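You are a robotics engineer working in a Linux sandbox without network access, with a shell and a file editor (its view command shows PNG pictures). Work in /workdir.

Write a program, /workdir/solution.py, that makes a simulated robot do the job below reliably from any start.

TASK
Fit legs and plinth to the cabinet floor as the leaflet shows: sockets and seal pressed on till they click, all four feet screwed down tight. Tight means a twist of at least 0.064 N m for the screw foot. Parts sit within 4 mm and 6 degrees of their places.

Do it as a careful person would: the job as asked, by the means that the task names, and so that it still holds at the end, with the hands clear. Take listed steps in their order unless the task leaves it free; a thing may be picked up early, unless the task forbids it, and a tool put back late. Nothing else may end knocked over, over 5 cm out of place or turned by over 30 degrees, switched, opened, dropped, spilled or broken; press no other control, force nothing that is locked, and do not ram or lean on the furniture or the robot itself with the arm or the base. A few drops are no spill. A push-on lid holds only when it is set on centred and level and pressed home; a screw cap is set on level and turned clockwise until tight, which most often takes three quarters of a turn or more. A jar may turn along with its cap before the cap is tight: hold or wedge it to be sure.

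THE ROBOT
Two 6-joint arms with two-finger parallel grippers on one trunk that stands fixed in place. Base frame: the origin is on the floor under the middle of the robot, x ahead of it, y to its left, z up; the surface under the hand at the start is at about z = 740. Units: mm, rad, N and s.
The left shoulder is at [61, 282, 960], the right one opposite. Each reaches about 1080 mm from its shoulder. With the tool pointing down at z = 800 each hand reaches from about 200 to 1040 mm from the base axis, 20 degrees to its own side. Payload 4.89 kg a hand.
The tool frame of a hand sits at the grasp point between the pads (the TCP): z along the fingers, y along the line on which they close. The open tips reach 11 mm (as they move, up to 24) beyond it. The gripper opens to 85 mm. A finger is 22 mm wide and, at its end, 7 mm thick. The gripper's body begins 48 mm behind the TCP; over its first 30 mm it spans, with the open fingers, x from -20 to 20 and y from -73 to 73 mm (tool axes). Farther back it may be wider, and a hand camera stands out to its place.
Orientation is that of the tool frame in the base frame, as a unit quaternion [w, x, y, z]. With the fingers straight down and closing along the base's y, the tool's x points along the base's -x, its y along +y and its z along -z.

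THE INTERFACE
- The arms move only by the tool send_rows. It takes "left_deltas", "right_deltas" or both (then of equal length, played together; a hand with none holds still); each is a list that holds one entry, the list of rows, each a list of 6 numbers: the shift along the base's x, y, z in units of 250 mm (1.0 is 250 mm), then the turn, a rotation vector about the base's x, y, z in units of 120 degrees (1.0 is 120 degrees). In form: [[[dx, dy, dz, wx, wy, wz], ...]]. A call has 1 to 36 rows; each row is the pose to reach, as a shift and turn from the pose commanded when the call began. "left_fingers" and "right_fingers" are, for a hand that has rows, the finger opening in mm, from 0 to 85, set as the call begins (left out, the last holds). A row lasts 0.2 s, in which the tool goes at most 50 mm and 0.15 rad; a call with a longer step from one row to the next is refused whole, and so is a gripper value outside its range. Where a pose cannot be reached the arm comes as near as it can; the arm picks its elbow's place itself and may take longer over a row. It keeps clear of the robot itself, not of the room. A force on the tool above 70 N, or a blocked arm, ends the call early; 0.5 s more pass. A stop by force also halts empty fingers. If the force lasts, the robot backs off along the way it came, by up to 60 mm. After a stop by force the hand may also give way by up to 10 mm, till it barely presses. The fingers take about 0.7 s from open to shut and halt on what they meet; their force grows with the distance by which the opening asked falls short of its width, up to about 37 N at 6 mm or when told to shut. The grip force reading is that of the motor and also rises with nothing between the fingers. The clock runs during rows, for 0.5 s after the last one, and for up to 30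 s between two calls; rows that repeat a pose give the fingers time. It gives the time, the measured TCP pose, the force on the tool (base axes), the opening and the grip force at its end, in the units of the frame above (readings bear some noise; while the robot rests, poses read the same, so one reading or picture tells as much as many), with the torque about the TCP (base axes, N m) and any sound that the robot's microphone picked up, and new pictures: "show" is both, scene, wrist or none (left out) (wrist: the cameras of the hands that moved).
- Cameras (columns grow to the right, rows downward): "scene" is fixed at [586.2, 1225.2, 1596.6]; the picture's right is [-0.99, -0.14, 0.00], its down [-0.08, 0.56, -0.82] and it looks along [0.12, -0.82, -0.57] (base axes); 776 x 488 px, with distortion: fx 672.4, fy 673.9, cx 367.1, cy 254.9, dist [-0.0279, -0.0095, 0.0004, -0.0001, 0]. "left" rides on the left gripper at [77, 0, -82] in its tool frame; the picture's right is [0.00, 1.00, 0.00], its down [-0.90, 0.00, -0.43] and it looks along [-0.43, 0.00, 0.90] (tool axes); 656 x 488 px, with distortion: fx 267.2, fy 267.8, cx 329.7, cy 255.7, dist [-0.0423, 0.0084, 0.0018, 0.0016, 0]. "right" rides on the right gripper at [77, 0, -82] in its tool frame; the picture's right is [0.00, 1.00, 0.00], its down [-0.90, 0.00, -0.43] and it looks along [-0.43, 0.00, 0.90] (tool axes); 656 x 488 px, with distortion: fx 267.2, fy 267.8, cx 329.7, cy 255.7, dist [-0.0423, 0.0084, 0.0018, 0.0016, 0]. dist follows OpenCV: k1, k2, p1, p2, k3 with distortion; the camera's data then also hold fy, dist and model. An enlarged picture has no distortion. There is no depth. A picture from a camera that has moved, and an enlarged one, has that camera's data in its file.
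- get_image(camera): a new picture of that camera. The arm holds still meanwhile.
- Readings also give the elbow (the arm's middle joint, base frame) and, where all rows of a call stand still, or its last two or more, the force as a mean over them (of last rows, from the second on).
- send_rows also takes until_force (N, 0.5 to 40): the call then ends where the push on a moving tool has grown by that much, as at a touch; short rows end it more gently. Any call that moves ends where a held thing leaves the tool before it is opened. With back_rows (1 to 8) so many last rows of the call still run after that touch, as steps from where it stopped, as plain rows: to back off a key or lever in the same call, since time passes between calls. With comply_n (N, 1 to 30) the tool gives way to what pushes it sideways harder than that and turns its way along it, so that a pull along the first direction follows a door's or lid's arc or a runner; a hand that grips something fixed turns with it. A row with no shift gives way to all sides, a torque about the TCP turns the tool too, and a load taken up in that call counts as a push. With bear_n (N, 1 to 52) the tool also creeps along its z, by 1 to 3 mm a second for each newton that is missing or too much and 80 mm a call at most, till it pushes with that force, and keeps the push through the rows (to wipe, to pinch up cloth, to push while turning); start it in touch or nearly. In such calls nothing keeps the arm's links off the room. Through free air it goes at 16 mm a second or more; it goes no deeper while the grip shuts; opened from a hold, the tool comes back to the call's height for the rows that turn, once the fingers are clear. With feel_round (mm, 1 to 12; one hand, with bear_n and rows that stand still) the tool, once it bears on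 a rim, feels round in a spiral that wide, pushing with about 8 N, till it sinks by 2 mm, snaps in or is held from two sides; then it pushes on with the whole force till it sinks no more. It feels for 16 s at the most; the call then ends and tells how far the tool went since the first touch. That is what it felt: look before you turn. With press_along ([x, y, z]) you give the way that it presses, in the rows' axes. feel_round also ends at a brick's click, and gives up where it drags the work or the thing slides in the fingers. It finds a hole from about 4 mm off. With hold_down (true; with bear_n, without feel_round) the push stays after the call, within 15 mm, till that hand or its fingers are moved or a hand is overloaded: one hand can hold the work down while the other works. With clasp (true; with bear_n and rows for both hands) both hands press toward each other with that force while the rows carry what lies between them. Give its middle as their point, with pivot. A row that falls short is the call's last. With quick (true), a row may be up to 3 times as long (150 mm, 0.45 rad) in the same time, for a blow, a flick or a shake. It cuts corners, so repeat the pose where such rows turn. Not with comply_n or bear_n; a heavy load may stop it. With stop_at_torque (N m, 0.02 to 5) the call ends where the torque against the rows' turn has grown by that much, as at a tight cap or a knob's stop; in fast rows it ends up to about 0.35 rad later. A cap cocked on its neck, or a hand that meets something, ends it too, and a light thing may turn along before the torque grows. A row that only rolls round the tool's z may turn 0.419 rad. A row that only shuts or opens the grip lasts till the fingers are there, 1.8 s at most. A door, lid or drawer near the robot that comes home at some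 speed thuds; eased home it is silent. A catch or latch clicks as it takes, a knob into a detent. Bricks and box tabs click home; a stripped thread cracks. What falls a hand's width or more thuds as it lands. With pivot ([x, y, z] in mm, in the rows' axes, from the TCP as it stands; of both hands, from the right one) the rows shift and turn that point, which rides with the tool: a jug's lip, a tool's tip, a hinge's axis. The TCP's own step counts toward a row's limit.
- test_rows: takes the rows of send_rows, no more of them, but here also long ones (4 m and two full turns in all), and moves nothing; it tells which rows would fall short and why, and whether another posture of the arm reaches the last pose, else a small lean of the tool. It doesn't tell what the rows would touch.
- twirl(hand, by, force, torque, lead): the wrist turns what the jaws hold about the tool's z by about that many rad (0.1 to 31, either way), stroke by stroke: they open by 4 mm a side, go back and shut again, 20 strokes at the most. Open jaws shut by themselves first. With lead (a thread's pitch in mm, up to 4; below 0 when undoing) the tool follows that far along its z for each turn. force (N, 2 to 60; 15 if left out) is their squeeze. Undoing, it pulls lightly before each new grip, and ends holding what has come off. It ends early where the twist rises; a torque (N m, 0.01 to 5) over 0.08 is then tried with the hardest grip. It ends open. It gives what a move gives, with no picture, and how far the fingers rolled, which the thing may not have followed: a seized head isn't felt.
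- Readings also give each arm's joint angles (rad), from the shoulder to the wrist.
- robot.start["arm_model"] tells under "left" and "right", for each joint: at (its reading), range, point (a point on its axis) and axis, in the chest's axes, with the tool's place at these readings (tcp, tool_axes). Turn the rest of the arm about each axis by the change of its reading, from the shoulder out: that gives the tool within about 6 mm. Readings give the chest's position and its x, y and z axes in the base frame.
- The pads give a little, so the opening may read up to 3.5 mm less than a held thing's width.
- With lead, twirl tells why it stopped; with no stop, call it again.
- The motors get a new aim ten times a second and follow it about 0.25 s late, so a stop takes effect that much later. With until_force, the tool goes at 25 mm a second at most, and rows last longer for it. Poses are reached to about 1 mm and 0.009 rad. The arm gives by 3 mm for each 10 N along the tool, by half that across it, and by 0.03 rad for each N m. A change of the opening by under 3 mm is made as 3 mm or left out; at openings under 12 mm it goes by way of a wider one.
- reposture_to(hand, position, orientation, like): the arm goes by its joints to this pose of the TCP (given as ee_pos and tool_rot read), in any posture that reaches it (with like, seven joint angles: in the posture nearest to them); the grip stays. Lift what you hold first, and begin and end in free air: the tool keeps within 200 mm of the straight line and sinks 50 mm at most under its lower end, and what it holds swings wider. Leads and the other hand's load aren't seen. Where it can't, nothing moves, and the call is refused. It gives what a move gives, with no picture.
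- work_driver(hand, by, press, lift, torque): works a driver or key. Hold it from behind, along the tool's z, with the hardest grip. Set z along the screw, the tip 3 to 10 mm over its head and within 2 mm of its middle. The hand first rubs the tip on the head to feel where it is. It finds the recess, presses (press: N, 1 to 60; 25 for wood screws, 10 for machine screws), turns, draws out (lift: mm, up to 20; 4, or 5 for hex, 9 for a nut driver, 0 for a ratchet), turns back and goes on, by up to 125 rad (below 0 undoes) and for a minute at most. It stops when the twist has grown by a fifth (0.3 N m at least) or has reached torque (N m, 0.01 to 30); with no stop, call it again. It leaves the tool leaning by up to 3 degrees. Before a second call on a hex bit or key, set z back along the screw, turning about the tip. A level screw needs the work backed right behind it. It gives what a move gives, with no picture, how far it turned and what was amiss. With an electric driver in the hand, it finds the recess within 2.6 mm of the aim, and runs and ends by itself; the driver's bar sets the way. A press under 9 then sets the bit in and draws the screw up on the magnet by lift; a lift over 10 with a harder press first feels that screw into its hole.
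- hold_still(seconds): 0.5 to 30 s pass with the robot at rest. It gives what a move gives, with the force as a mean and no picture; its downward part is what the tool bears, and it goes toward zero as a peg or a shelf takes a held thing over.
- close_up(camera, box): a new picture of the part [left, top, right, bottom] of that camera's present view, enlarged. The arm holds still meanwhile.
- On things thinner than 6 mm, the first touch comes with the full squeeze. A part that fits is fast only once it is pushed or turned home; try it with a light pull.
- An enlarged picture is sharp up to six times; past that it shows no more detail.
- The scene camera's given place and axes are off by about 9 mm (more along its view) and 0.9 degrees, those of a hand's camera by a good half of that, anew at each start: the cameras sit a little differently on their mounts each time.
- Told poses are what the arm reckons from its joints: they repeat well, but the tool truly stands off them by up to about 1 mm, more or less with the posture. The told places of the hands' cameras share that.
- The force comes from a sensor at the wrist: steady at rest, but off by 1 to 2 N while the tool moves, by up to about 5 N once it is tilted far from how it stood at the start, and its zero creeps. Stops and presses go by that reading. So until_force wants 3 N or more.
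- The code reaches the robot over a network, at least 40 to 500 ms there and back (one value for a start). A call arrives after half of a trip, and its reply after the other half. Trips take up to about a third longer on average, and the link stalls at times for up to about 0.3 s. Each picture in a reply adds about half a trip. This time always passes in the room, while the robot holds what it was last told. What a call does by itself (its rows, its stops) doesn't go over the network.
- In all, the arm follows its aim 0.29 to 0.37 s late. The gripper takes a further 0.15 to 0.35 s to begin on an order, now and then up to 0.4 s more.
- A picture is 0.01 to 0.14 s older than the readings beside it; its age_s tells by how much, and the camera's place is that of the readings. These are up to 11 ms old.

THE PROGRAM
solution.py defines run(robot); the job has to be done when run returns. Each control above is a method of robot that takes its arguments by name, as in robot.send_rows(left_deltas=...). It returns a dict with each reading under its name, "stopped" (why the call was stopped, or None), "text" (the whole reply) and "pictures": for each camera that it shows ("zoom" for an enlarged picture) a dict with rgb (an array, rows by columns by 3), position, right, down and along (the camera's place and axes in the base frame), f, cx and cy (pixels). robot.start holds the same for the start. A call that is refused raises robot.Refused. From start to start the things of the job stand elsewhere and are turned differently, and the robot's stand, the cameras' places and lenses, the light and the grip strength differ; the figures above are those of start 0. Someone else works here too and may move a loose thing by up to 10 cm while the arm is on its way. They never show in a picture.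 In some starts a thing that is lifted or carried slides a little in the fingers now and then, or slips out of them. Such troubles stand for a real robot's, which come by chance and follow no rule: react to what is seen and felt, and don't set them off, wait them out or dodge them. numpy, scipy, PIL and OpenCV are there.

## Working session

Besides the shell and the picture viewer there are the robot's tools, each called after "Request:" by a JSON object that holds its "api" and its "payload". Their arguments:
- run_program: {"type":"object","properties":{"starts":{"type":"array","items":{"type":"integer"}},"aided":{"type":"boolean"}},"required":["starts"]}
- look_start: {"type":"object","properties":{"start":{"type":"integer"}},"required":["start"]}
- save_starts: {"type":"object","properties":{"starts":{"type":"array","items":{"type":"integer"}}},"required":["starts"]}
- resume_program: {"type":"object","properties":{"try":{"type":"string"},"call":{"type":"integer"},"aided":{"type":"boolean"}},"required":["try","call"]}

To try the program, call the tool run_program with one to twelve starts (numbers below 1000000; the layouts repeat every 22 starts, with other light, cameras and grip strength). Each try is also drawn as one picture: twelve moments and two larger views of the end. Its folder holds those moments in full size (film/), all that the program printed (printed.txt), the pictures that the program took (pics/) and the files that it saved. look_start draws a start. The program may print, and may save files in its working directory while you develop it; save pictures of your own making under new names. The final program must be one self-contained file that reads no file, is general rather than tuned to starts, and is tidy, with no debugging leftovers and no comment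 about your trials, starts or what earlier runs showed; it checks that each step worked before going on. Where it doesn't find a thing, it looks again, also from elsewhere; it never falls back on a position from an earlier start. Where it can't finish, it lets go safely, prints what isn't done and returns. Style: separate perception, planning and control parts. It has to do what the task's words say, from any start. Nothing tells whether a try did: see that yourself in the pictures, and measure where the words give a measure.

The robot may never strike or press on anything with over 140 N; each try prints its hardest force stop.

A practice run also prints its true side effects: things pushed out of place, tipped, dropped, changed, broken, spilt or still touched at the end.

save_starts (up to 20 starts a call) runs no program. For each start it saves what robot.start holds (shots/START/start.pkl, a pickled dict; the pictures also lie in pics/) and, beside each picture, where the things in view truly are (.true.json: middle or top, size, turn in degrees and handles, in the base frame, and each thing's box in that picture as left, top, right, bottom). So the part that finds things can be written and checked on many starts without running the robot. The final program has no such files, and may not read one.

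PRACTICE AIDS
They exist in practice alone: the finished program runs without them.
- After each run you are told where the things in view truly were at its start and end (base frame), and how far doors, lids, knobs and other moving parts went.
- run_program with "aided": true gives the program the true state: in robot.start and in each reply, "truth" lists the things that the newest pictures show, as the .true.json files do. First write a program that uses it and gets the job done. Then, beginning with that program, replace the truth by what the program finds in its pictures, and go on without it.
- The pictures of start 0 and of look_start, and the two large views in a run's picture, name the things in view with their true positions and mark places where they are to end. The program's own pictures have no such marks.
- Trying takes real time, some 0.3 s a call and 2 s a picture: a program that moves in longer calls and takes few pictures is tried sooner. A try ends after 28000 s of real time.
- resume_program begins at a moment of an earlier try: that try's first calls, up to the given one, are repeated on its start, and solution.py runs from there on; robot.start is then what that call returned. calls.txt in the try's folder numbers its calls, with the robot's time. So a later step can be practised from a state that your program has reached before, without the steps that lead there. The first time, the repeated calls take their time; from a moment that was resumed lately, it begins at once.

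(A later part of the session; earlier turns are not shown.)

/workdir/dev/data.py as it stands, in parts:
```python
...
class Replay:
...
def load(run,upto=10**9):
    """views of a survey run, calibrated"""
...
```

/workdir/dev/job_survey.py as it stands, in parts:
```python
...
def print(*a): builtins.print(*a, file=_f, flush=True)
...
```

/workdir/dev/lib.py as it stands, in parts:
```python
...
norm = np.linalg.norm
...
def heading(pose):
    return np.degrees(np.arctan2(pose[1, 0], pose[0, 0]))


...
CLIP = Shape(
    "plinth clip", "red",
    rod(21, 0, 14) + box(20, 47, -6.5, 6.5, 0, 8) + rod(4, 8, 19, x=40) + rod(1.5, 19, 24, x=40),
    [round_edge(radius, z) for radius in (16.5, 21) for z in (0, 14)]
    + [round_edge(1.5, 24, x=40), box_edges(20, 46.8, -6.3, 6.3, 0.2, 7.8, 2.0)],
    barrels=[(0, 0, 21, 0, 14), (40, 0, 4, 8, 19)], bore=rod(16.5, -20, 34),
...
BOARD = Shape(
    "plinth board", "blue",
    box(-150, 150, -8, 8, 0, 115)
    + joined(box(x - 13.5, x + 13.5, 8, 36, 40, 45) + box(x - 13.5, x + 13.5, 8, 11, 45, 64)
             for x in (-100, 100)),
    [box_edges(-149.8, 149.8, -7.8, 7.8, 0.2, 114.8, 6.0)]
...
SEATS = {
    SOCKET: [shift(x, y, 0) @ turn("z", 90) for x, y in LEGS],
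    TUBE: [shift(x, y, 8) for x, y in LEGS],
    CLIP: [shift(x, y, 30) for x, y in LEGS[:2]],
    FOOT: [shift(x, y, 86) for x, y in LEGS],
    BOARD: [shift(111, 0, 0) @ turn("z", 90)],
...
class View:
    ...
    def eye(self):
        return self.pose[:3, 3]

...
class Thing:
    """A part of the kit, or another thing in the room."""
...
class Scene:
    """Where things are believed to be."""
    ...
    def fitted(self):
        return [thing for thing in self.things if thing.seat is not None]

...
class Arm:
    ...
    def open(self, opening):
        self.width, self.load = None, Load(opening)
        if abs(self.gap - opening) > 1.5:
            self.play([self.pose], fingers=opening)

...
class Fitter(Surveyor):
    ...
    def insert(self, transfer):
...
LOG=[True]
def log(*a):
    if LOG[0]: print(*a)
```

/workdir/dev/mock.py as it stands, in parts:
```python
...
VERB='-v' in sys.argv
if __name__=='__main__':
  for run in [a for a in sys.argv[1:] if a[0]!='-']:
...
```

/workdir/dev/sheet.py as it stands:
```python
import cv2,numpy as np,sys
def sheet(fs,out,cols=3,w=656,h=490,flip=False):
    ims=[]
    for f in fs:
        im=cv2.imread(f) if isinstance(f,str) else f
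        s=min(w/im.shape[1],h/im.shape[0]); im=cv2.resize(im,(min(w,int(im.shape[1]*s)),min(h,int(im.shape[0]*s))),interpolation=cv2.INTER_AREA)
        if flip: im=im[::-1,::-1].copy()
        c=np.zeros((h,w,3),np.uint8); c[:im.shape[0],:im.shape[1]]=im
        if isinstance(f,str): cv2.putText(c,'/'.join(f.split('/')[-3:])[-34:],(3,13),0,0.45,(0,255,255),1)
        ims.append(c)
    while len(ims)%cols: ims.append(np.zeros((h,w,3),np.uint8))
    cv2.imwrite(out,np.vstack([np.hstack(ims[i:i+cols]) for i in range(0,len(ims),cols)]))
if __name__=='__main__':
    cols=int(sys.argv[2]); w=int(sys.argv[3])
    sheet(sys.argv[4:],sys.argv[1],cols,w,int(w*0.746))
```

```bash
cd /workdir && cat src/c_planning.py
```

```text
# ======================================================================================
# Planning
# ======================================================================================

class Load:
    """What moves with a hand: the hand itself and maybe a thing that it holds."""

    def __init__(self, gap, shape=None, grasp=None):
        self.points = hand_skin(round(gap))
        if shape:
            self.points = np.r_[self.points, apply(inv(grasp), shape.skin)]
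        self.middle = (self.points.min(0) + self.points.max(0)) / 2
        self.radius = norm(self.points - self.middle, axis=1).max()

    def gaps(self, pose, obstacles):
        """How far it stays from each obstacle; from those far off, at least that far."""
        gaps = obstacles.distances(apply(pose, self.middle[None]))[:, 0] - self.radius
        near = gaps < 25
        gaps[near] = obstacles.only(near).distances(apply(pose, self.points)).min(1)
        return gaps

    def clearance(self, pose, obstacles):
        return self.gaps(pose, obstacles).min()


def arm_gaps(kinematics, joints, obstacles):
    centres, radii = kinematics.balls(joints)
    return (obstacles.distances(centres) - radii).min(1)


def vantage(mount, target, bearing, slant, distance):
    """The tool pose from which its camera sees a target above the fingers.

    The camera looks toward the bearing, slanted from straight down by that many degrees.
    """
    tool = turn("z", bearing) @ turn("y", 17 - slant) @ FINGERS_DOWN
    sight = (turn("z", bearing) @ turn("y", -slant))[:3, :3] @ -UP
    tool[:3, 3] = target - distance * sight - tool[:3, :3] @ mount[:3, 3]
    return tool


def joint_line(kinematics, a, b):
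    """Joint angles along a straight move of the joints, a quarter of a fast row apart."""
    shares = np.linspace(0, 1, 13)
    poses = [kinematics.chain(a + share * (b - a))[0] for share in shares]
    steps = [max(norm(q[:3, 3] - p[:3, 3]) / 10.5, norm(turn_between(p, q)) / 0.034, 1e-6)
             for p, q in zip(poses, poses[1:])]
    done = np.r_[0, np.cumsum(steps)]
    return a + np.outer(np.interp(spaced(0, done[-1], 1), done, shares), b - a)


def raised(kinematics, pose, height):
    """The pose lifted to a height, and drawn in as far as the arm's reach needs."""
    inward = (kinematics.base - pose[:3, 3]) * (1, 1, 0)
    for back in range(0, 200, 10):
        lifted = shift(*(back * inward / norm(inward) + (height - pose[2, 3]) * UP)) @ pose
        if kinematics.solve(lifted)[1] > 2:
            return lifted
    return pose


def plan_path(kinematics, start, goal, load, obstacles, berth=0.5):
    """Tool poses, one to a row, from the present joint angles to a goal, each with its clearance.

    The path is as low as the obstacles allow, and its rows are shorter where it is tight. It
    dwells at its corners, as the arm lags behind and would cut them.
    """
    def gaps(joints):
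        pose = kinematics.chain(joints)[0]
        return pose, np.minimum(load.gaps(pose, obstacles),
                                arm_gaps(kinematics, joints, obstacles) + 14)

    end, room = kinematics.solve(goal)
    if room < 0 or gaps(end)[1].min() < berth:
        return None
    ends = gaps(start), gaps(end)

    def leg(a, b, margin):
        steps, rows, i = joint_line(kinematics, a, b), [], 0
        while True:
            pose, free = gaps(steps[i])
            needs = [gap - 2 + margin / 100 * norm(pose[:3, 3] - at[:3, 3]) for at, gap in ends]
            if (free < np.minimum(margin, np.minimum(*needs))).any():
                return None
            rows.append((pose, free.min()))
            if i == len(steps) - 1:
                return rows + rows[-1:] * (len(steps) > 2)
            i = min(i + int(np.clip(free.min() / 5, 1, 4)), len(steps) - 1)

    first = ends[0][0]
    top = max(first[2, 3], goal[2, 3])
    routes = [(-1, [])] + [(rise, [raised(kinematics, pose, top + rise) for pose in (first, goal)])
                           for rise in (0, 30, 60, 100, 150, 210, 280)]
    offers = itertools.product(((26, 0), (16, 45), (8, 125), (2, 330)), routes)
    for (margin, _), (_, vias) in sorted(offers, key=lambda offer: offer[0][1] + offer[1][0]):
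        corners = [start, *(kinematics.solve(via)[0] for via in vias), end]
        legs = list(itertools.takewhile(
            bool, (leg(a, b, margin) for a, b in zip(corners, corners[1:]))))
        if len(legs) == len(corners) - 1:
            return sum(legs, [])[1:-1] + [(goal, ends[1][1].min())]
    return None


def above(kinematics, tool, load, room):
    """A pose over the given one in which a load is clear of the room's top."""
    height = apply(room.frames[0], room.halves * UP)[0, 2] + 18
    rise = max(height - apply(tool, load.points)[:, 2].min(), 0)
    return raised(kinematics, tool, tool[2, 3] + rise)


APPROACH = 55.0  # how far a hand comes in along its fingers, and goes away
LIFT = 45.0      # how far a thing is lifted straight up
REGRASP = 5.0    # the cost of setting a thing down and taking it anew

# Where the fingers may pinch: a frame, the directions about its z in which they may close, the
# width there, how far the tips may go beyond its origin (best first), and a cost. The costly
# sites serve to right a part that has fallen over.
ALL_ROUND, ALONG_X, ALONG_Y = range(0, 360, 15), (90, 270), (0, 180)
GRIP_SITES = {
    SOCKET: [(shift(z=18), ALL_ROUND, 44, (11, 6), 0), (shift(z=22), ALL_ROUND, 44, (6,), 0.5),
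             (shift(z=2.5), ALONG_Y, 50, (12, 6), 2), (shift(z=2.5), ALONG_X, 66, (12, 6), 2)],
    TUBE: [(shift(z=64), ALL_ROUND, 32, (18, 12, 7), 0), (shift(z=84), ALL_ROUND, 32, (12,), 1.5),
           (shift(z=36), ALL_ROUND, 32, (10,), 1.5), (shift(z=25), ALL_ROUND, 32, (7,), 3.5),
           (shift(z=7), ALONG_X + ALONG_Y, 22, (7,), 3.5)],
    CLIP: [(shift(z=7), ALL_ROUND, 42, (5.3, 2.4), 0), (shift(37, 0, 4), ALONG_Y, 13, (6, 2.4), 9)],
    FOOT: [(shift(z=29), ALL_ROUND, 54, (14, 7), 0), (shift(z=12), ALL_ROUND, 40, (9,), 1),
           (shift(z=8), ALL_ROUND, 40, (7,), 4)],
    BOARD: [(shift(x, 0, 95), ALONG_Y, 16, (18,), (x / 30) ** 2) for x in range(-80, 81, 20)]
    + [(shift(x, 26, 42.5), ALONG_X, 27, (10, 7), 25) for x in (-100, 100)],
    SEAL: [(shift(x, 0, 7), ALONG_Y, 23, (9, 5.3, 2.4), (x / 50) ** 2) for x in range(-140, 141, 20)]
    + [(shift(x, y, 7) @ turn("x", 90), ALONG_Y, 14, (6,), 15)
       for x in (-60, 0, 60) for y in (-7, 7)],
}
TILTS = [0, 180] + [side * tilt for side in (-1, 1)
                    for tilt in (*range(10, 61, 10), *range(75, 180, 15))]


@dataclass
class Grasps:
    """The ways to hold a shape: tool poses in its frame, the widths gripped and their costs."""
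    poses: np.ndarray
    widths: np.ndarray
    costs: np.ndarray


@functools.lru_cache(maxsize=None)
def grasps_of(shape):
    found = []
    for site, directions, width, depths, cost in GRIP_SITES[shape]:
        hand, skin = hand_solids(width + 3), np.r_[hand_skin(width + 3), hand_skin(width + 18)]
        for tilt, (rank, depth) in itertools.product(TILTS, enumerate(depths)):
            # A shallow grip of a slanted hand takes the thing near the pads' leading corners.
            aside = 6 * np.sign(round(np.sin(np.radians(2 * tilt)), 2)) * (depth < 6.5)
            slanted = (turn("y", tilt) @ FINGERS_DOWN
                       @ shift(aside, 0, depth - finger_reach(width)))
            for direction in directions:
                pose = site @ turn("z", direction) @ slanted
                if (shape.solids.distance(apply(pose, skin)).min() > 1
                        and hand.distance(apply(inv(pose), shape.skin)).min() > 1):
                    blinding = ramp(shape.solids.distance(apply(pose, LENS[None]))[0], 42, 18)
                    found.append((pose, width, cost + 0.5 * rank + 6 * blinding))
    return Grasps(*map(np.array, zip(*found)))


class Station:
    """A pose of a thing, with what it costs each arm to hold it there by each of its grasps."""

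    def __init__(self, arms, shape, pose, obstacles, rise=LIFT, extra=0.0, seat=None, grasps=None):
        self.arms, self.pose, self.rise, self.seat = arms, pose, rise, seat
        self.obstacles, self.near = obstacles, obstacles.near(shape.centre(pose), 330)
        self.grasps = grasps or grasps_of(shape)
        self.tools = pose @ self.grasps.poses
        self.costs = np.full((len(arms), len(self.tools)), np.inf)
        down = self.tools[:, 2, 2] < 0.1
        tools = self.tools[down]
        stops = np.array([tools, shift(z=rise) @ tools, tools @ shift(z=-APPROACH)])
        for costs, arm in zip(self.costs, arms):
            joints, room = arm.kinematics.solve(stops)
            costs[down] = (np.where(room.min(0) > 1, 2 * ramp(room.min(0), 16, 1), np.inf)
                           + ((180 - lean(tools)) / 60) ** 2 + (joints[0, :, 5] / 3) ** 2)
        self.costs += extra
        self.crowding = functools.lru_cache(maxsize=None)(self.crowding)

    def crowding(self, grasp):
        """What it costs that the hand comes near other things, and how wide it may open."""
        tool, width = self.tools[grasp], self.grasps.widths[grasp]

        def gaps(poses, opening):
            least = np.full(len(self.near.halves), np.inf)
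            for pose in poses:
                if least.min() > 1:
                    points = apply(pose, hand_skin(opening))
                    least = np.minimum(least, self.near.distances(points).min(1))
            return least

        shares = np.array([0, 0.3, 0.65, 1])
        shut = gaps((shift(z=rise) @ tool for rise in self.rise * shares), width)
        for opening, cost in ((width + 18, 0), (width + 8, 2)) if shut.min() > 1 else ():
            wide = gaps((tool @ shift(z=-back) for back in APPROACH * shares), opening)
            if wide.min() > 1:
                return cost + ramp(np.minimum(shut, wide), 7, 1).sum(), opening
        self.costs[:, grasp] = np.inf
        return np.inf, None

    def surcharge(self, number, grasp):
        """The costs of an arm's grasp that take long to work out."""
        cost, _ = self.crowding(grasp)
        if cost < np.inf:
            kinematics = self.arms[number].kinematics
            joints, _ = kinematics.solve(self.tools[grasp])
            if arm_gaps(kinematics, joints, self.obstacles).min() < 4:
                cost = self.costs[number, grasp] = np.inf
        return cost


@dataclass
class Transfer:
    """One arm takes a thing by one grasp and brings it to a station."""
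    thing: Thing
    arm: object
    grasp: np.ndarray
    width: float
    openings: tuple  # of the fingers, before they take the thing and as they let it go
    lift: float
    end: Station
    cost: float


def transfer_bounds(start, ends):
    return np.array([end.costs for end in ends]) + start.costs + start.grasps.costs


def best_transfer(thing, start, ends, limit=np.inf):
    """The cheapest transfer from a station to any of the others, if one is under the limit."""
    bounds, best, patience = transfer_bounds(start, ends), None, 80
    for index in np.argsort(bounds, axis=None):
        which, number, grasp = np.unravel_index(index, bounds.shape)
        cost, patience = bounds[which, number, grasp], patience - (best is not None)
        if cost >= limit or not patience:
            break
        cost += start.surcharge(number, grasp)
        if cost < limit:
            cost += ends[which].surcharge(number, grasp)
        if cost < limit:
            limit = cost
            best = Transfer(thing, start.arms[number], start.grasps.poses[grasp],
                            start.grasps.widths[grasp],
                            (start.crowding(grasp)[1], ends[which].crowding(grasp)[1]),
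                            start.rise, ends[which], cost)
    return best


def start_station(arms, scene, thing):
    """The station where a thing lies; it is lifted until it is free of what it sits in or on."""
    obstacles = scene.obstacles(thing)
    free = (rise for rise in (LIFT, 70, 95) if obstacles.distance(thing.skin + (rise - 10) * UP).min() > -2)
    tools = thing.pose @ grasps_of(thing.shape).poses
    extra = sum(8 * ramp(norm(tools[:, :3, 3] - tool[:3, 3], axis=1), 40, 15)
                * ramp(np.abs(tools[:, :3, 1] @ tool[:3, 1]), 0.6, 0.9) for tool in scene.spurned)
    return Station(arms, thing.shape, thing.pose, obstacles, next(free, LIFT), extra)


def seat_stations(arms, scene, shape, seat, obstacles):
    """The stations at which a part may be let go on a seat."""
    joint, grasps = JOINTS[shape], grasps_of(shape)
    extra = ((180 - lean(grasps.poses)) / joint.slant) ** 2
    if shape is SEAL:
        extra += (grasps.poses[:, 0, 3] / 38) ** 2
    if shape is TUBE:
        eye = (grasps.poses @ arms[0].mount)[:, :3, 3]
        extra += 8 * ramp(np.hypot(eye[:, 0], eye[:, 1]) / np.abs(eye[:, 2] - 24), 0.55, 0.3)
    return [Station(arms, shape, scene.seat(shape, seat) @ twin @ release, obstacles,
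                    joint.entry - release[2, 3] + 15, extra + cost, seat)
            for twin in shape.twins() for release, cost in joint.releases]


def resting_turns(thing):
    """The ways in which a thing can be set down, each with the height from which it settles.

    One that has fallen over may also be laid on its side, or be let go leaning toward upright.
    """
    if lean(thing.pose) < 45:
        return [(np.eye(4), 0)]
    up = thing.pose[2, :3]
    rolls = [turn("z", roll - np.degrees(np.arctan2(up[1], up[0]))) for roll in range(0, 360, 90)]
    others = {
        SOCKET: [(turn("x", 97 * way), 0) for way in (-1, 1)]
        + [(turn("y", 45 * way), 10) for way in (-1, 1)],
        TUBE: [(turn("y", -90) @ roll, 0) for roll in rolls],
        CLIP: [(turn(axis, angle * way), 10)
               for axis, angle in (("x", 55), ("y", 50), ("y", 66)) for way in (-1, 1)],
        FOOT: [(turn("y", -74) @ roll, 0) for roll in rolls],
        SEAL: [(turn("x", angle * way), height)
               for angle, height in ((40, 10), (95, 45)) for way in (-1, 1)]}
    return [(np.eye(4), 0)] + others.get(thing.shape, [])


def resting_places(scene, thing, on_floor=True):
    """Poses, with their costs, in which a thing is set down: left, right and on the floor."""
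    shape, obstacles = thing.shape, scene.obstacles(thing)
    spots = grid(np.arange(-90, 121, 10.0), np.arange(-540, 541, 10.0), [0.0])
    side = np.abs(spots[:, 1])
    spots[:, 2] = np.select([side < 150, side < 445], [0, TRAY_Z], BENCH_Z)
    spots = spots[(np.abs(side - 150) > 50) & (np.abs(side - 445) > 50)]
    places = apply(scene.floor.pose, spots)
    merit = (sum(obstacles.distance(places + UP * height) for height in (40, 80, 120))
             - 0.05 * np.abs(spots[:, 0] + 50) - 0.02 * np.abs(spots[:, 1]))
    corners = np.concatenate(list(shape.solids.corners()))
    for zone in [spots[:, 1] > 150, spots[:, 1] < -150] + [spots[:, 2] == 0] * on_floor:
        place = places[zone][merit[zone].argmax()]
        near = obstacles.near(place, shape.radius + 40)
        for (rest, height), yaw in itertools.product(resting_turns(thing), range(0, 360, 30)):
            pose = turn("z", heading(scene.floor.pose) + yaw) @ rest @ shift(*-shape.middle)
            pose = shift(*place - UP * apply(pose, corners)[:, 2].min()) @ pose
            skin = apply(pose, shape.skin)
            under = skin * (1, 1, 0) + UP * (place[2] - 1)
            if near.distance(skin + 10 * UP).min() > 9 and np.mean(near.distance(under) < 0) > 0.85:
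                yield shift(z=height) @ pose, 2 * height


def rest_stations(arms, scene, thing, on_floor=True, grasps=None):
    obstacles = scene.obstacles(thing)
    return [Station(arms, thing.shape, pose, obstacles, extra=cost, grasps=grasps)
            for pose, cost in resting_places(scene, thing, on_floor)]


def in_the_way(scene, shape, seat):
    """The loose things that lie on a seat or close beside it."""
    part = shape.solids.moved(scene.seat(shape, seat))
    return [thing for thing in scene.loose()
            if part.distance(thing.skin).min() < 20 and thing.centre[2] > scene.floor.pose[2, 3]]


def plan_clearing(arms, scene, thing):
    """A transfer that takes a thing out of the way."""
    rests = rest_stations(arms, scene, thing, on_floor=False)
    return rests and best_transfer(thing, start_station(arms, scene, thing), rests)


def plan_adjustment(arms, scene, thing):
    """A transfer that shifts a fitted part to its place without lifting it."""
    goal = follow_marks(thing.pose, thing.skin, apply(scene.place(thing), thing.shape.skin))
    start, end = (Station(arms, thing.shape, pose, scene.obstacles(thing), 0)
                  for pose in (thing.pose, goal))
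    return best_transfer(thing, start, [end])


def plan_rests(scene, transfer):
    """Stations at which a hand can set down what it holds, best first."""
    held = Grasps(transfer.grasp[None], np.array([transfer.width]), np.zeros(1))
    rests = rest_stations([transfer.arm], scene, transfer.thing, grasps=held)
    offers = [(rest.costs[0, 0] + rest.surcharge(0, 0), rest) for rest in rests
              if rest.costs[0, 0] < np.inf]
    return [rest for cost, rest in sorted(offers, key=lambda offer: offer[0]) if cost < np.inf]


def plan_transfer(arms, scene, shape, seat):
    """The next transfer toward a seat, for whichever loose part gets there most easily.

    It ends on the seat, or at a resting place from where a better grasp can be had.
    """
    blocking = in_the_way(scene, shape, seat)
    for thing in blocking:
        if thing.shape is not shape or len(blocking) > 1:
            return plan_clearing(arms, scene, thing)
    things = blocking or scene.loose(shape)
    ends = seat_stations(arms, scene, shape, seat, scene.obstacles(*blocking))
    starts = [start_station(arms, scene, thing) for thing in things]
    best, limit = None, np.inf
    for thing, start in zip(things, starts):
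        best = best_transfer(thing, start, ends, limit) or best
        limit = best.cost if best else limit
    for thing, start in zip(things, starts):
        if limit < REGRASP + 5:
            break
        rests = rest_stations(arms, scene, thing)
        detours = [30 + lean(rest.pose) / 5 if lean(rest.pose) < lean(thing.pose) - 30 else np.inf
                   for rest in rests]
        bounds = [transfer_bounds(start, [rest]).min() + REGRASP
                  + min(transfer_bounds(rest, ends).min(), detour)
                  for rest, detour in zip(rests, detours)]
        for k in np.argsort(bounds)[:40 if best else None]:
            first = bounds[k] < limit and best_transfer(thing, start, [rests[k]], limit - REGRASP)
            if first:
                second = best_transfer(thing, rests[k], ends, limit - REGRASP - first.cost)
                first.cost += REGRASP + (second.cost if second else detours[k])
                if first.cost < limit:
                    best, limit = first, first.cost
    return best


def plan_lookouts(arm, transfer, marks, obstacles):
    """Poses near the seat from which the camera sees the marks past what is held, best first."""
    shape, end = transfer.thing.shape, transfer.end
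    hover = shift(z=end.rise) @ end.pose @ transfer.grasp
    hiders = (finger_solids(transfer.width + 4) + PALM
              + shape.solids.grown(3).moved(inv(transfer.grasp)))
    fixed = obstacles.near(marks.mean(0), 250).grown(-1.5)
    offers = []
    for offset in grid(np.arange(-80, 81, 20), np.arange(-80, 81, 20), (0, 20, 45)):
        tool = shift(*offset) @ hover
        if arm.kinematics.solve(tool)[1] > 2:
            view = arm.sight(tool)
            seen = (view.frames(*view.project(marks), 20)
                    & ~(hiders.moved(tool) + fixed).hide(marks, view.eye))
            offers.append((seen.mean() - norm(offset) / 400, tool))
    least = min(arm.load.clearance(hover, obstacles) - 1, 9)
    for _, tool in sorted(offers, key=lambda offer: -offer[0]):
        down = (arm.load.clearance(shift(z=rise) @ tool, obstacles) for rise in range(20, 81, 12))
        over = (arm.load.clearance(blend(tool, hover, k / 4), obstacles) for k in range(4))
        if all(gap > 11 for gap in down) and all(gap > least for gap in over):
            yield tool


def plan_from_above(arms, point, pad, opening, obstacles):
    """The arm and the most upright tool pose that bring a point of the tool onto a given point.

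    pad(slant) is that point in the tool's frame.
    """
    for slant in (*range(12), *range(15, 46, 5)):
        offers = []
        for arm in arms:
            way = point - arm.kinematics.base
            tool = (shift(*point) @ spin([0, 0, np.arctan2(way[1], way[0])]) @ turn("y", -slant)
                    @ FINGERS_DOWN @ shift(*-np.array(pad(slant))))
            room = arm.kinematics.solve(np.array([tool, shift(z=20) @ tool]))[1].min()
            if room > 1.5 and Load(opening).clearance(tool, obstacles) > 1:
                offers.append((room, arm, tool))
        if offers:
            return max(offers, key=lambda offer: offer[0])[1:]
    return None


def follow_marks(pose, marks, moved):
    """The pose shifted and turned on the level, as the marks have moved."""
    a, b = marks - marks.mean(0), moved - moved.mean(0)
    yaw = np.arctan2(np.cross(a, b)[:, 2].sum(), (a * b)[:, :2].sum())
    return nudge(pose, np.r_[(moved - marks).mean(0)[:2], 0, 0, 0, yaw], marks.mean(0))
```

```bash
cd /workdir && cat src/d_control.py; cat dev/data.py; cat dev/test_gauge.py
```

```text
# ======================================================================================
# Control
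# ======================================================================================

class Trouble(Exception):
    """A step did not work out as planned."""


class Arm:
    """One arm with its gripper and its camera."""

    def __init__(self, robot, side):
        self.robot, self.side = robot, side
        self.kinematics = Kinematics(robot.start, side)
        self.note(robot.start)
        self.sample = View(robot.start["pictures"][side])
        self.mount = inv(self.pose) @ self.sample.told
        self.correction = np.eye(4)
        self.load = Load(WIDE_OPEN)
        self.width = None
        self.sounds = []

    def note(self, reply):
        """Take over the readings of a reply."""
        side, self.reply = self.side, reply
        self.pose = shift(*reply[side + "_ee_pos"])
        self.pose[:3, :3] = Rotation.from_quat(np.roll(reply[side + "_tool_rot"], -1)).as_matrix()
        self.joints = np.array(reply[side + "_joint angles"])[Kinematics.FREE]
        self.gap = reply[side + "_finger_gap"]
        self.force = np.array(reply.get(side + "_mean force", reply[side + "_force"]))

    def solids(self):
        _, corners = self.kinematics.chain(self.joints)
        return (hand_solids(round(self.gap)).moved(self.pose)
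                + joined(rod_between(a, b, 65).grown(10) for a, b in zip(corners, corners[1:])))

    def sight(self, tool):
        """A view that only tells where things would show with the tool in this pose."""
        self.sample.pose = tool @ self.mount @ self.correction
        return self.sample

    def view(self, picture):
        hand = (finger_solids(round(self.gap)) + PALM).moved(self.pose)
        return View(picture, self.correction, hand)

    def look(self):
        return self.view(self.robot.get_image(camera=self.side)["pictures"][self.side])

    def zoom(self, points):
        """An enlarged picture that frames these points."""
        size = self.sample.size
        pixels = self.sight(self.pose).project(points)[0].clip(0, size)
        half = np.clip(((np.ptp(pixels, axis=0) + 30) / size).max(), 1 / 5, 0.98) * size / 2
        middle = np.clip((pixels.min(0) + pixels.max(0)) / 2, half, size - half)
        frame = [int(value) for value in (*(middle - half), *(middle + half))]
        return self.view(self.robot.close_up(camera=self.side, box=frame)["pictures"]["zoom"])

    def call(self, name, **arguments):
        """Give the robot an order; tell whether it was carried out to its end."""
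        try:
            self.note(getattr(self.robot, name)(**arguments))
        except self.robot.Refused as refusal:
            raise Trouble(f"the robot refused: {refusal}") from None
        text = self.reply["text"]
        self.sounds += [line for line in text.splitlines() if line.startswith("heard")]
        if self.reply["stopped"] or "out of reach" in text or "heard" in text:  # DEV
            log("    !", [l[:130] for l in text.splitlines() if any(k in l for k in ("stopped", "reach", "heard", "felt", "roll", "stroke", "feel"))])  # DEV
        CLOCK[0] = self.reply["clock"]  # DEV
        if self.width and self.gap < self.width - 7:
            self.width = None
            raise Trouble(f"the {self.side} hand has lost what it held")
        return not self.reply["stopped"] and "out of reach" not in text

    def play(self, poses, fingers=None, **options):
        """Send the tool through poses, one to a row; tell whether it got to the last."""
        if fingers is not None:
            options[self.side + "_fingers"] = float(fingers)
        while poses:
            lead = self.line(poses[0], 48, 0.145)[:-1]
            batch = list(itertools.takewhile(
                lambda pose: norm(turn_between(self.pose, pose)) < 2.8, (lead + poses)[:36]))
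            poses = (lead + poses)[len(batch):]
            rows = [np.r_[(pose[:3, 3] - self.pose[:3, 3]) / 250,
                          turn_between(self.pose, pose) / np.radians(120)].tolist()
                    for pose in batch]
            if not self.call("send_rows", **{self.side + "_deltas": [rows]}, **options):
                return False
        return True

    def line(self, goal, step, angle=0.06):
        rows = max(norm(goal[:3, 3] - self.pose[:3, 3]) / step,
                   norm(turn_between(self.pose, goal)) / angle, 1e-6)
        return [blend(self.pose, goal, share) for share in spaced(0, 1, 1 / rows)[1:]]

    def pass_through(self, poses, **options):
        """Go through poses that should be free; if the arm is held up, it backs off a little."""
        passed = [self.pose] + poses
        if (self.play(poses + poses[-1:], **options)
                and norm(poses[-1][:3, 3] - self.pose[:3, 3]) < 5):
            return
        gaps = [norm(pose[:3, 3] - self.pose[:3, 3]) for pose in passed]
        behind = [k for k in range(np.argmin(gaps)) if gaps[k] > 6]
        if behind:
            self.play(self.line(passed[behind[-1]], 10), until_force=15)
        raise Trouble(f"the {self.side} arm was stopped on its way")

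    def follow(self, path, wary=False):
        """Follow a planned path; with a load, or where it is tight, slowly and only to a touch."""
        wary = wary or self.width is not None
        tight = ndimage.maximum_filter1d([wary or gap < 12 for _, gap in path], 3)
        for slow, stretch in itertools.groupby(zip(tight, path), key=lambda row: row[0]):
            self.pass_through([pose for _, (pose, _) in stretch],
                              **({"until_force": 10} if slow else {}))

    def move(self, goal):
        """Go straight to a pose nearby, and make up for what the arm falls short."""
        self.pass_through(self.line(goal, 10, 0.04), until_force=10)
        if norm(goal[:3, 3] - self.pose[:3, 3]) > 0.2 or norm(turn_between(self.pose, goal)) > 2e-3:
            self.play([goal] * 2)

    def way_to(self, goal, obstacles, berth=0.5):
        return plan_path(self.kinematics, self.joints, goal, self.load, obstacles, berth)

    def travel(self, goal, obstacles, wary=False):
        path = self.way_to(goal, obstacles)
        if path is None:
            raise Trouble(f"there is no free way for the {self.side} arm")
        self.follow(path, wary)

    def grope(self, goal, force, step=5.0):
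        """Go slowly to a pose, but stop at a touch; tell whether the way was free."""
        return self.play(self.line(goal, step), until_force=force)

    def grip(self, width):
        """Shut the fingers; tell whether they hold something of that width."""
        self.play([self.pose], fingers=0)
        self.width = width if abs(self.gap + 1 - width) < 4 else None
        return self.width is not None

    def open(self, opening):
        self.width, self.load = None, Load(opening)
        if abs(self.gap - opening) > 1.5:
            self.play([self.pose], fingers=opening)

    def weigh(self):
        """The steady reading of the force sensor."""
        self.play([self.pose] * 2)
        return self.force

    def press(self, force, poses=None, **options):
        """Bear straight down, standing still or going through poses."""
        self.play(poses or [self.pose] * 12, bear_n=float(force), press_along=[0, 0, -1], **options)

    def unload(self, zero):
        """Let the arm spring back, till the tool bears no more than it did in free air."""
        for _ in range(6):
            strain = (self.weigh() - zero)[2]
            if strain < 3:
                break
            self.play([shift(z=0.33 * (strain - 1)) @ self.pose] * 2)

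    def heard(self, *words):
        return any(word in sound for sound in self.sounds for word in words)
import sys,pickle,glob,json,time,os
sys.path.insert(0,'/workdir/dev')
from lib import *
import lib
from sheet import sheet
np.set_printoptions(precision=2,suppress=True,linewidth=170)
class Refused(Exception): pass
@functools.lru_cache(None)
def files(run):
    log=pickle.load(open(run+'/log.pkl','rb')); out={}
    fs={k:sorted(glob.glob(f'{run}/pics/*_{k}.png'),key=lambda f:int(os.path.basename(f).split('_')[0])) for k in('left','right','scene','zoom')}
    for n,(_,_,r) in enumerate(log):
        for k in r.get('pictures',{}):
            out[n,k]=fs[k].pop(0) if fs[k] else None
    return out
def with_pixels(run,n,reply):
    r=dict(reply); r['pictures']={k:dict(v,rgb=cv2.imread(files(run)[n,k])[:,:,::-1].copy()) for k,v in reply.get('pictures',{}).items()}
    return r
class Replay:
    Refused=Refused
    def __init__(s,run,strict=True):
        s.run=run; s.log=pickle.load(open(run+'/log.pkl','rb')); s.n=0; s.start=with_pixels(run,0,s.log[0][2]); s.strict=strict
    def __getattr__(s,name):
        def call(**kw):
            s.n+=1
            if s.n>=len(s.log): raise SystemExit('end of log')
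            nm,k,r=s.log[s.n]
            if nm!=name: raise SystemExit(f'diverged at {s.n}: {name} vs {nm}')
            if 'refused' in r: raise Refused(r['refused'])
            return with_pixels(s.run,s.n,r)
        return call
def load(run,upto=10**9):
    """views of a survey run, calibrated"""
    R=Replay(run); arms={s:Arm(R,s) for s in('left','right')}; views=[]; truth={}
    for n,(name,kw,r) in enumerate(R.log[:upto]):
        if 'left_ee_pos' in r:
            for a in arms.values(): a.note(r)
        for t in r.get('truth',[]):
            if not any(u['name']==t['name'] and norm(np.subtract(u['centre'],t['centre']))<5 for u in truth.values()): truth[len(truth)]=t
        if name in('get_image','close_up') and kw['camera']!='scene':
            a=arms[kw['camera']]; p=with_pixels(run,n,r)['pictures']; v=a.view(next(iter(p.values()))); v.side=a.side; v.n=n; v.zoomed=name=='close_up'; v.tool=a.pose; v.gap=a.gap; views.append(v)
    start=[arms[s].sample for s in arms]
    fresh=[Arm(R,s) for s in arms]
    floor=find_floor([a.view(R.start['pictures'][a.side]) for a in fresh]+[View(R.start['pictures']['scene'])],770.)
    floors=[]
    for s in('right','left'):
        mine=[v for v in views if v.side==s]
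        res=calibrate([v for v in mine if not v.zoomed][:9],floor)
        if res is None: print('no calibration',run,s); continue
        arms[s].correction,floor=res; floors.append(floor)
        for v in mine: v.pose=v.told@res[0]
    return views,blend(floors[0],floors[-1],0.5),list(truth.values()),R
def tru(run):
    n=int(run.split('start')[-1])%22; seen={}
    for f in glob.glob(f'/workdir/shots/{n}/pics/*.true.json'):
        for t in json.load(open(f))['things']: seen[(t['name'],tuple(t['centre']))]=t
    return list(seen.values())
def draw(view,shape,pose,im,col=(0,255,0),s=1):
    e=shape.outline(apply(inv(pose),view.eye[None])[0]); P=apply(pose,e[:,:3])
    vis=~shape.solids.grown(-0.7).moved(pose).hide(P,view.eye)
    uv,d=view.project(P[vis])
    for u in uv[d>20]: cv2.circle(im,tuple(np.rint(((u+.5)*s-.5)*16).clip(-1e6,1e6).astype(int)),8,col,-1,cv2.LINE_AA,4)
def bgr(v,s=1,gamma=0.75):
    im=(255*(v.rgb[:,:,::-1]/255.)**gamma).astype(np.uint8)
    return cv2.resize(im,None,fx=s,fy=s,interpolation=cv2.INTER_CUBIC) if s!=1 else np.ascontiguousarray(im)
KIND={'leg socket':SOCKET,'leg tube':TUBE,'plinth clip':CLIP,'screw foot':FOOT,'plinth board':BOARD,'plinth seal':SEAL}
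def truth_pose(t):
    sh=KIND[t['name']]
    if t['tilt']>0: return None
    yaw=t['yaw']+(90 if sh is CLIP else 0)+(180 if sh is BOARD else 0)
    return shift(*t['centre'])@turn('z',yaw)@shift(*-sh.middle)
def crop(view,shape,pose,size=300,col=(0,255,0),extra=()):
    c,d=view.project(apply(pose,shape.middle[None])); r=shape.radius*view.f/d[0]*1.15; s=size/2/r
    M=np.array([[s,0,size/2-s*c[0,0]],[0,s,size/2-s*c[0,1]]])
    im=cv2.warpAffine(bgr(view),M,(size,size),flags=cv2.INTER_CUBIC)
    for sh,ps,cl in [(shape,pose,col)]+list(extra):
        if cl is None: continue
        e=sh.outline(apply(inv(ps),view.eye[None])[0]); P=apply(ps,e[:,:3])
        vis=~(sh.solids.grown(-0.7).moved(ps)+view.blockers).hide(P,view.eye)
        for u in view.project(P[vis])[0]@M[:,:2].T+M[:,2]: cv2.circle(im,tuple(np.rint(u*16).clip(-1e6,1e6).astype(int)),10,cl,-1,cv2.LINE_AA,4)
    return im
def toned(views,floor):
    out=[]
    for v in views:
        if v.zoomed: continue
        t=tray_colour(v,floor)
        if t is not None: v.tray=t; v.tones=tones_of(v); out.append(v)
    return out
CORR0={'left':np.array([-2.79,1.32,-0.46,8.57,-0.64,2.18]),'right':np.array([2.59,0.58,-2.65,8.2,-3.24,1.99])}
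OFF0={'left':np.array([0.58,-0.52,-0.78]),'right':np.array([0.41,-0.94,-0.37])}
def view0(run,n,side):
    f=glob.glob(f'/workdir/runs/{run}_start0/pics/{n:03d}_*.png')[0]; d=json.load(open(f[:-4]+'.json')); d['rgb']=cv2.imread(f)[:,:,::-1].copy()
    c=CORR0[side]; v=View(d,shift(*c[:3])@spin(c[3:]/1e3)); v.pose=shift(*-OFF0[side])@v.pose; return v
"""gauge() on late pictures of a run: the wide pictures taken after the board was put on"""
import sys; sys.argv,args=sys.argv[:1],sys.argv[1:]; sys.path.insert(0,'/workdir/dev')
from test_refind import *
for run in args:
    L=pickle.load(open(run+'/log.pkl','rb'))
    on=[n for n,(_,_,r) in enumerate(L) for t in r.get('truth',[]) if 'board' in t['name'] and 825<t['centre'][2]<830 and t['centre'][0]>880]
    if not on: continue
    first,views,floor,R=later(run,on[0],len(L)-1)
    lib.LOG[0]=False; sc=Scene(floor); sc.leaflet=None
    for sh,k in sc.vacant(): sc.things.append(Thing(sh,sc.seat(sh,k),k))
    views=[v for v in views if v.read(v.blind,apply(floor,np.array([[111,0,50.]])))[1][0]]
    print('==',run,len(views),[t['centre'] for t in L[on[-1]][2]['truth'] if 'board' in t['name']]); lib.LOG[0]=True
    if views: sc.gauge(views)
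```

```bash
cd /workdir && cat dev/test_refind.py | head -50; cat dev/rec.py; cat dev/aids.py
```

```text
"""discover() on a later stretch of a run, with the parts before a given one believed fitted"""
import sys; sys.path.insert(0,'/workdir/dev')
from data import *
def later(run,a,b):
    lib.LOG[0]=False
    views,floor,truth,R=load(run,54); corr={v.side:inv(v.told)@v.pose for v in views}
    arms={s:Arm(R,s) for s in('left','right')}; out=[]
    for n,(name,kw,r) in enumerate(R.log[:b+1]):
        if 'left_ee_pos' in r:
            for x in arms.values(): x.note(r)
        if n>=a and name=='get_image':
            x=arms[kw['camera']]; x.correction=corr[x.side]; out.append(x.view(with_pixels(run,n,r)['pictures'][x.side]))
    return [v for v in views if not v.zoomed],out,floor,R
for arg in sys.argv[1:]:
    run,a,b,nfit=arg.split(':'); first,views,floor,R=later('runs/'+run,int(a),int(b))
    lib.LOG[0]=False; sc=Scene(floor); sc.discover(first)
    for sh,k in sc.vacant()[:int(nfit)]:
        t=sc.loose(sh)[0]; t.pose=sc.seat(sh,k); t.seat=k
    for t in sc.loose(): sc.things.remove(t)
    lib.LOG[0]=True; print('==',arg,len(views)); t0=time.time(); sc.discover(views); print(sc.floor.pose[:3,3].round(1),heading(sc.floor.pose).round(1),[s.name for s in sc.missing()],len(sc.fitted()),'%.0fs'%(time.time()-t0))
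    print('truth floor',[(t['centre'],t['yaw']) for _,_,r in R.log[int(a):int(b)] for t in r.get('truth',[]) if 'floor' in t['name']][:1])


import pickle as _pickle, time as _time, traceback as _traceback

np.set_printoptions(precision=2, suppress=True, linewidth=200)
_devfile = open("dev.txt", "w")


def log(*a):
    print(*a, file=_devfile, flush=True)



class _Recorder:
    """Dev only: logs every call and reply (without pixels) for offline replay."""

    def __init__(self, robot):
        self._robot, self.start, self.Refused = robot, robot.start, robot.Refused
        self.log = [("start", {}, self._strip(robot.start))]
        self.real = 0.0

    @staticmethod
    def _strip(reply):
        out = dict(reply)
        out["pictures"] = {k: {a: b for a, b in v.items() if a != "rgb"}
                           for k, v in reply.get("pictures", {}).items()}
        return out

    def __getattr__(self, name):
        def call(**kw):
            t = _time.time()
            try:
                reply = getattr(self._robot, name)(**kw)
            except self.Refused as e:
                self.log.append((name, kw, {"refused": str(e)}))
                raise
            self.real += _time.time() - t
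            self.log.append((name, kw, self._strip(reply)))
            return reply
        return call


_plain_run = run


def run(robot):
    global REC
    REC = _Recorder(robot)
    t = _time.time()
    try:
        _plain_run(REC)
    except Exception:
        print(_traceback.format_exc()[-700:]); log(_traceback.format_exc())
    finally:
        clock = [r["clock"] for _, _, r in REC.log if "clock" in r][-1]
        pics = sum(len(r.get("pictures", {})) for _, _, r in REC.log)
        print(f"[dev] real {_time.time() - t:.0f} s (robot {REC.real:.0f}, cpu {_time.process_time():.0f}), "
              f"sim {clock:.0f} s, calls {len(REC.log) - 1}, pictures {pics}")
        _pickle.dump(REC.log, open("log.pkl", "wb"))


def diff(shape, a, b, axes=np.eye(4)):
    twin = min(shape.twins(), key=lambda t: norm(turn_between(a @ t, b)))
    r = axes[:3, :3].T
    return f"d{(r @ (shape.centre(b) - shape.centre(a))).round(1)} r{(r @ np.degrees(turn_between(a @ twin, b))).round(1)}"


_snaps = []


def snap(name, view, shape, pose):
    im = np.ascontiguousarray((255 * (view.rgb[:, :, ::-1] / 255.) ** 0.7).astype(np.uint8))
    points = apply(pose, shape.outline(apply(inv(pose), view.eye[None])[0])[:, :3])
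    seen = ~(shape.solids.grown(-0.7).moved(pose) + view.blockers).hide(points, view.eye)
    uv, d = view.project(points[seen])
    for u in uv[d > 20]:
        cv2.circle(im, tuple(np.rint(u * 16).clip(-1e6, 1e6).astype(int)), 20, (0, 255, 0), -1, cv2.LINE_AA, 4)
    _snaps.append(name)
    cv2.imwrite(f"s{len(_snaps):03d}_{name}_{shape.name.split()[-1]}.jpg", im)


CLOCK = [0]
```

```bash
cd /workdir && cp -r src src_v5 && cat > dev/grab_gauges.py <<'E'
"""replays runs and stores each gauge's views, scene and truth"""
import sys; sys.path.insert(0,'/workdir/dev')
from data import *
import copy
os.makedirs('/tmp/gauges',exist_ok=True)
lib.LOG[0]=False
for run in sys.argv[1:]:
    R=Replay(run); out=[]
    plain=Scene.gauge
    def hook(self,views):
        truth=[t for _,_,r in R.log[R.n-12:R.n+1] for t in r.get('truth',[])]
        before=(self.floor.pose.copy(),[(t.shape.name,t.pose.copy(),t.seat) for t in self.things])
        ok=plain(self,views)
        for v in views: v.__dict__.pop('blind',None)
        out.append(dict(n=R.n,views=views,before=before,after=(self.floor.pose.copy(),[(t.shape.name,t.pose.copy(),t.seat) for t in self.things]),truth=truth))
        return ok
    Scene.gauge=hook
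    try: lib.run(R)
    except SystemExit as e: print(run,e)
    Scene.gauge=plain
    pickle.dump(out,open('/tmp/gauges/'+os.path.basename(run)+'.pkl','wb')); print(run,len(out),R.n,len(R.log),flush=True)
E
tail -20 dev/lib.py; cat dev/build.py
export OMP_NUM_THREADS=1
(python3 dev/grab_gauges.py runs/019_start{55,48,52,53,54,56} > /tmp/g1.txt 2>&1 &) ; timeout 560 python3 dev/grab_gauges.py runs/019_start{59,61,65,69,70,72} > /tmp/g2.txt 2>&1; cat /tmp/g1.txt /tmp/g2.txt
```

```text
_snaps = []


def snap(name, view, shape, pose):
    im = np.ascontiguousarray((255 * (view.rgb[:, :, ::-1] / 255.) ** 0.7).astype(np.uint8))
    points = apply(pose, shape.outline(apply(inv(pose), view.eye[None])[0])[:, :3])
    seen = ~(shape.solids.grown(-0.7).moved(pose) + view.blockers).hide(points, view.eye)
    uv, d = view.project(points[seen])
    for u in uv[d > 20]:
        cv2.circle(im, tuple(np.rint(u * 16).clip(-1e6, 1e6).astype(int)), 20, (0, 255, 0), -1, cv2.LINE_AA, 4)
    _snaps.append(name)
    cv2.imwrite(f"s{len(_snaps):03d}_{name}_{shape.name.split()[-1]}.jpg", im)


CLOCK = [0]


LOG=[True]
def log(*a):
    if LOG[0]: print(*a)
"""python3 dev/build.py [job file] : dev build with recorder;  python3 dev/build.py final : clean build"""
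import sys,glob
parts=sorted(glob.glob('/workdir/src/*.py'))
extra=sys.argv[1:]
s=''.join(open(p).read() for p in parts)
open('/workdir/dev/lib.py','w').write(s+open('/workdir/dev/aids.py').read()+"\n\nLOG=[True]\ndef log(*a):\n    if LOG[0]: print(*a)\n")
if extra==['final']:
    s=''.join(l for l in s.splitlines(True) if not l.rstrip().endswith('# DEV'))
else:
    s+=''.join(open(p).read() for p in ['/workdir/dev/aids.py']+extra)+open('/workdir/dev/rec.py').read()
open('/workdir/solution.py','w').write(s)
compile(s,'solution.py','exec'); print(len(s.splitlines()),'lines')
Mishap: the leg tube is not where it was thought to be.
All parts are fitted.
runs/019_start55 6 726 727
All parts are fitted.
runs/019_start48 3 643 644
All parts are fitted.
runs/019_start52 3 699 700
All parts are fitted.
runs/019_start53 4 638 639
All parts are fitted.
runs/019_start54 3 644 645
Mishap: there is no free way for the left arm.
Mishap: the hand did not get hold of the plinth clip.
All parts are fitted.
runs/019_start59 5 684 685
All parts are fitted.
runs/019_start61 3 636 637
All parts are fitted.
runs/019_start65 4 650 651
Mishap: the hand did not get hold of the screw foot.
All parts are fitted.
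runs/019_start69 4 708 709
All parts are fitted.
runs/019_start70 3 632 633
All parts are fitted.
runs/019_start72 4 674 675
```

```bash
cd /workdir && ls /tmp/gauges && cat > dev/eval_gauge.py <<'E'
import sys; sys.path.insert(0,'/workdir/dev')
from data import *
SH={s.name:s for s in SEATS}
def scene_of(state):
    sc=Scene(state[0].copy()); sc.things=[Thing(SH[n],p.copy(),k) for n,p,k in state[1]]; return sc
def true_of(g,thing):
    c=[t for t in g['truth'] if t['name']==thing.shape.name and norm(np.subtract(t['centre'],thing.centre))<12]
    return c[-1] if c else None
def episodes():
    for f in sorted(glob.glob('/tmp/gauges/*.pkl')):
        for i,g in enumerate(pickle.load(open(f,'rb'))): yield os.path.basename(f)[:-4],i,g
if __name__=='__main__':
    for name,i,g in episodes():
        sc=scene_of(g['after']); s=f"{name} {i} {g['views'][0].eye[1]:.0f} floor {heading(sc.floor.pose):.1f}"
        for t in sorted(sc.fitted(),key=lambda t:(t.shape.name,t.seat)):
            tr=true_of(g,t)
            if t.shape is CLIP: s+=f" | clip{t.seat} {heading(t.pose):5.1f} true {tr and tr['yaw']+90}"
            if t.shape is BOARD: s+=f" | board {(t.centre-tr['centre']).round(1) if tr else None}"
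        print(s)
E
python3 dev/eval_gauge.py
```

```text
019_start48.pkl
019_start52.pkl
019_start53.pkl
019_start54.pkl
019_start55.pkl
019_start56.pkl
019_start59.pkl
019_start61.pkl
019_start65.pkl
019_start69.pkl
019_start70.pkl
019_start72.pkl
019_start48 0 123 floor -0.7 | clip0  -1.9 true -2.0 | clip1  -0.0 true 0.0
019_start48 1 123 floor -0.8 | board [ 1.9 -0.2  0.1] | clip0  -3.1 true -2.0 | clip1  -0.8 true 0.0
019_start48 2 124 floor -0.8 | board [ 2.  -0.4 -0.5] | clip0  -3.6 true -2.0 | clip1  -0.2 true 0.0
019_start52 0 -98 floor -0.1 | clip0  -1.9 true -2.0 | clip1  -0.1 true -2.0
019_start52 1 -98 floor -0.1 | board [ 0.  -0.2 -1.4] | clip0  -3.1 true -2.0 | clip1   0.5 true -2.0
019_start52 2 -98 floor -0.1 | board [ 0.2 -0.4 -1.5] | clip0  -3.3 true -2.0 | clip1   0.2 true -2.0
019_start53 0 122 floor 0.1 | clip0  -0.5 true -1.0 | clip1   0.7 true -1.0
019_start53 1 124 floor 0.1 | board [-0.   1.5 -0.9] | clip0   1.5 true 0.0 | clip1   0.8 true 0.0
019_start53 2 124 floor 0.1 | board [-0.1  2.1 -0.6] | clip0  -0.1 true 0.0 | clip1   0.0 true 0.0
019_start53 3 124 floor 0.1 | board [ 0.3  1.4 -0.6] | clip0   0.1 true 0.0 | clip1   0.2 true 0.0
019_start54 0 -50 floor -0.2 | clip0  -1.5 true -1.0 | clip1   1.1 true 1.0
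019_start54 1 -51 floor -0.2 | board [ 0.3  0.  -1.2] | clip0  -1.9 true -1.0 | clip1   2.2 true 1.0
019_start54 2 -51 floor -0.2 | board [ 0.7  0.6 -1.3] | clip0  -1.8 true -1.0 | clip1   1.6 true 1.0
019_start55 0 134 floor -0.1 | clip0  -0.2 true 0.0 | clip1   2.8 true 2.0
019_start55 1 133 floor -0.1 | board [-0.5  1.  -1. ] | clip0  -3.9 true 0.0 | clip1   6.8 true 3.0
019_start55 2 134 floor -0.1 | board [-0.8  1.7 -1.4] | clip0  -4.0 true 0.0 | clip1  -3.9 true -3.0
019_start55 3 133 floor -0.1 | board [-0.3  1.2 -1.4] | clip0  -2.7 true 0.0 | clip1  -2.1 true -1.0
019_start55 4 134 floor -0.1 | board [ 0.   1.9 -1.3] | clip0  -4.9 true 0.0 | clip1  -2.7 true -2.0
019_start55 5 134 floor -0.1 | board [-0.  2. -1.] | clip0   2.2 true 6.0 | clip1  -2.4 true -2.0
019_start56 0 154 floor -0.2 | clip0   2.2 true 2.0 | clip1  -0.7 true -1.0
019_start56 1 -98 floor 0.2 | board [-0.1  1.  -0.9] | clip0   2.5 true 2.0 | clip1  -0.2 true -1.0
019_start56 2 -97 floor 0.1 | board [-0.2  0.9 -0.9] | clip0   1.0 true 2.0 | clip1  -1.2 true -1.0
019_start56 3 -97 floor 0.1 | board [-0.5  0.7 -1. ] | clip0   1.1 true 2.0 | clip1  -1.0 true -1.0
019_start59 0 119 floor -0.6 | clip0  -0.9 true -1.0 | clip1   2.1 true 1.0
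019_start59 1 120 floor -0.6 | board [2.  0.  0.5] | clip0  -1.0 true -1.0 | clip1   1.3 true 1.0
019_start59 2 119 floor -0.6 | board [2.5 0.1 0.7] | clip0  -0.3 true -1.0 | clip1  -6.9 true -7.0
019_start59 3 119 floor -0.6 | board [2.3 0.2 0.9] | clip0  -0.1 true -1.0 | clip1  -6.6 true -7.0
019_start59 4 119 floor -0.6 | board [2.4 0.2 0.7] | clip0  -0.1 true -1.0 | clip1  -1.1 true 0.0
019_start61 0 145 floor 0.3 | clip0  -0.1 true -1.0 | clip1   0.8 true 0.0
019_start61 1 -98 floor -0.2 | board [ 0.5 -0.6 -1.4] | clip0  -0.6 true 0.0 | clip1   0.3 true 1.0
019_start61 2 -101 floor -0.2 | board [ 0.8  0.4 -1.3] | clip0  -0.5 true 0.0 | clip1  -0.5 true 1.0
019_start65 0 143 floor -0.3 | clip0  -2.5 true -3.0 | clip1  -0.3 true -2.0
019_start65 1 -96 floor -0.5 | board [-0.7 -1.8 -1.5] | clip0  -2.6 true -3.0 | clip1  -1.9 true -2.0
019_start65 2 -98 floor -0.5 | board [-0.7 -2.4 -1.1] | clip0  -4.3 true -3.0 | clip1  -0.4 true -1.0
019_start65 3 -98 floor -0.5 | board [-0.9 -2.4 -1. ] | clip0   1.3 true 1.0 | clip1  -0.8 true -1.0
019_start69 0 145 floor -0.3 | clip0  -1.3 true -1.0 | clip1  -0.5 true -1.0
019_start69 1 -101 floor -0.4 | board [ 0.5 -0.7 -1.9] | clip0  -2.1 true -1.0 | clip1  -2.2 true 0.0
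019_start69 2 -101 floor -0.5 | board [ 0.5 -0.4 -1.7] | clip0  -2.4 true -1.0 | clip1  -2.5 true -1.0
019_start69 3 -102 floor -0.4 | board [ 0.4 -1.3 -2. ] | clip0   1.1 true 2.0 | clip1   2.7 true 2.0
019_start70 0 138 floor -0.6 | clip0  -1.2 true -1.0 | clip1  -1.1 true -2.0
019_start70 1 137 floor -0.6 | board [-1.   0.   0.4] | clip0  -0.6 true -1.0 | clip1  -1.3 true -2.0
019_start70 2 136 floor -0.6 | board [-0.2 -0.1  0.5] | clip0   0.0 true -1.0 | clip1  -1.7 true -2.0
019_start72 0 -7 floor -0.4 | clip0  -2.5 true -3.0 | clip1  -3.4 true -4.0
019_start72 1 -9 floor -0.5 | board [ 0.2 -1.4 -1. ] | clip0  -3.5 true -3.0 | clip1  -3.5 true -4.0
019_start72 2 -8 floor -0.4 | board [-0.2 -1.3 -0.4] | clip0  -4.0 true -3.0 | clip1  -3.9 true -4.0
019_start72 3 -8 floor -0.5 | board [ 0.7 -1.  -0.6] | clip0  -2.8 true -2.0 | clip1  -3.4 true -3.0
```

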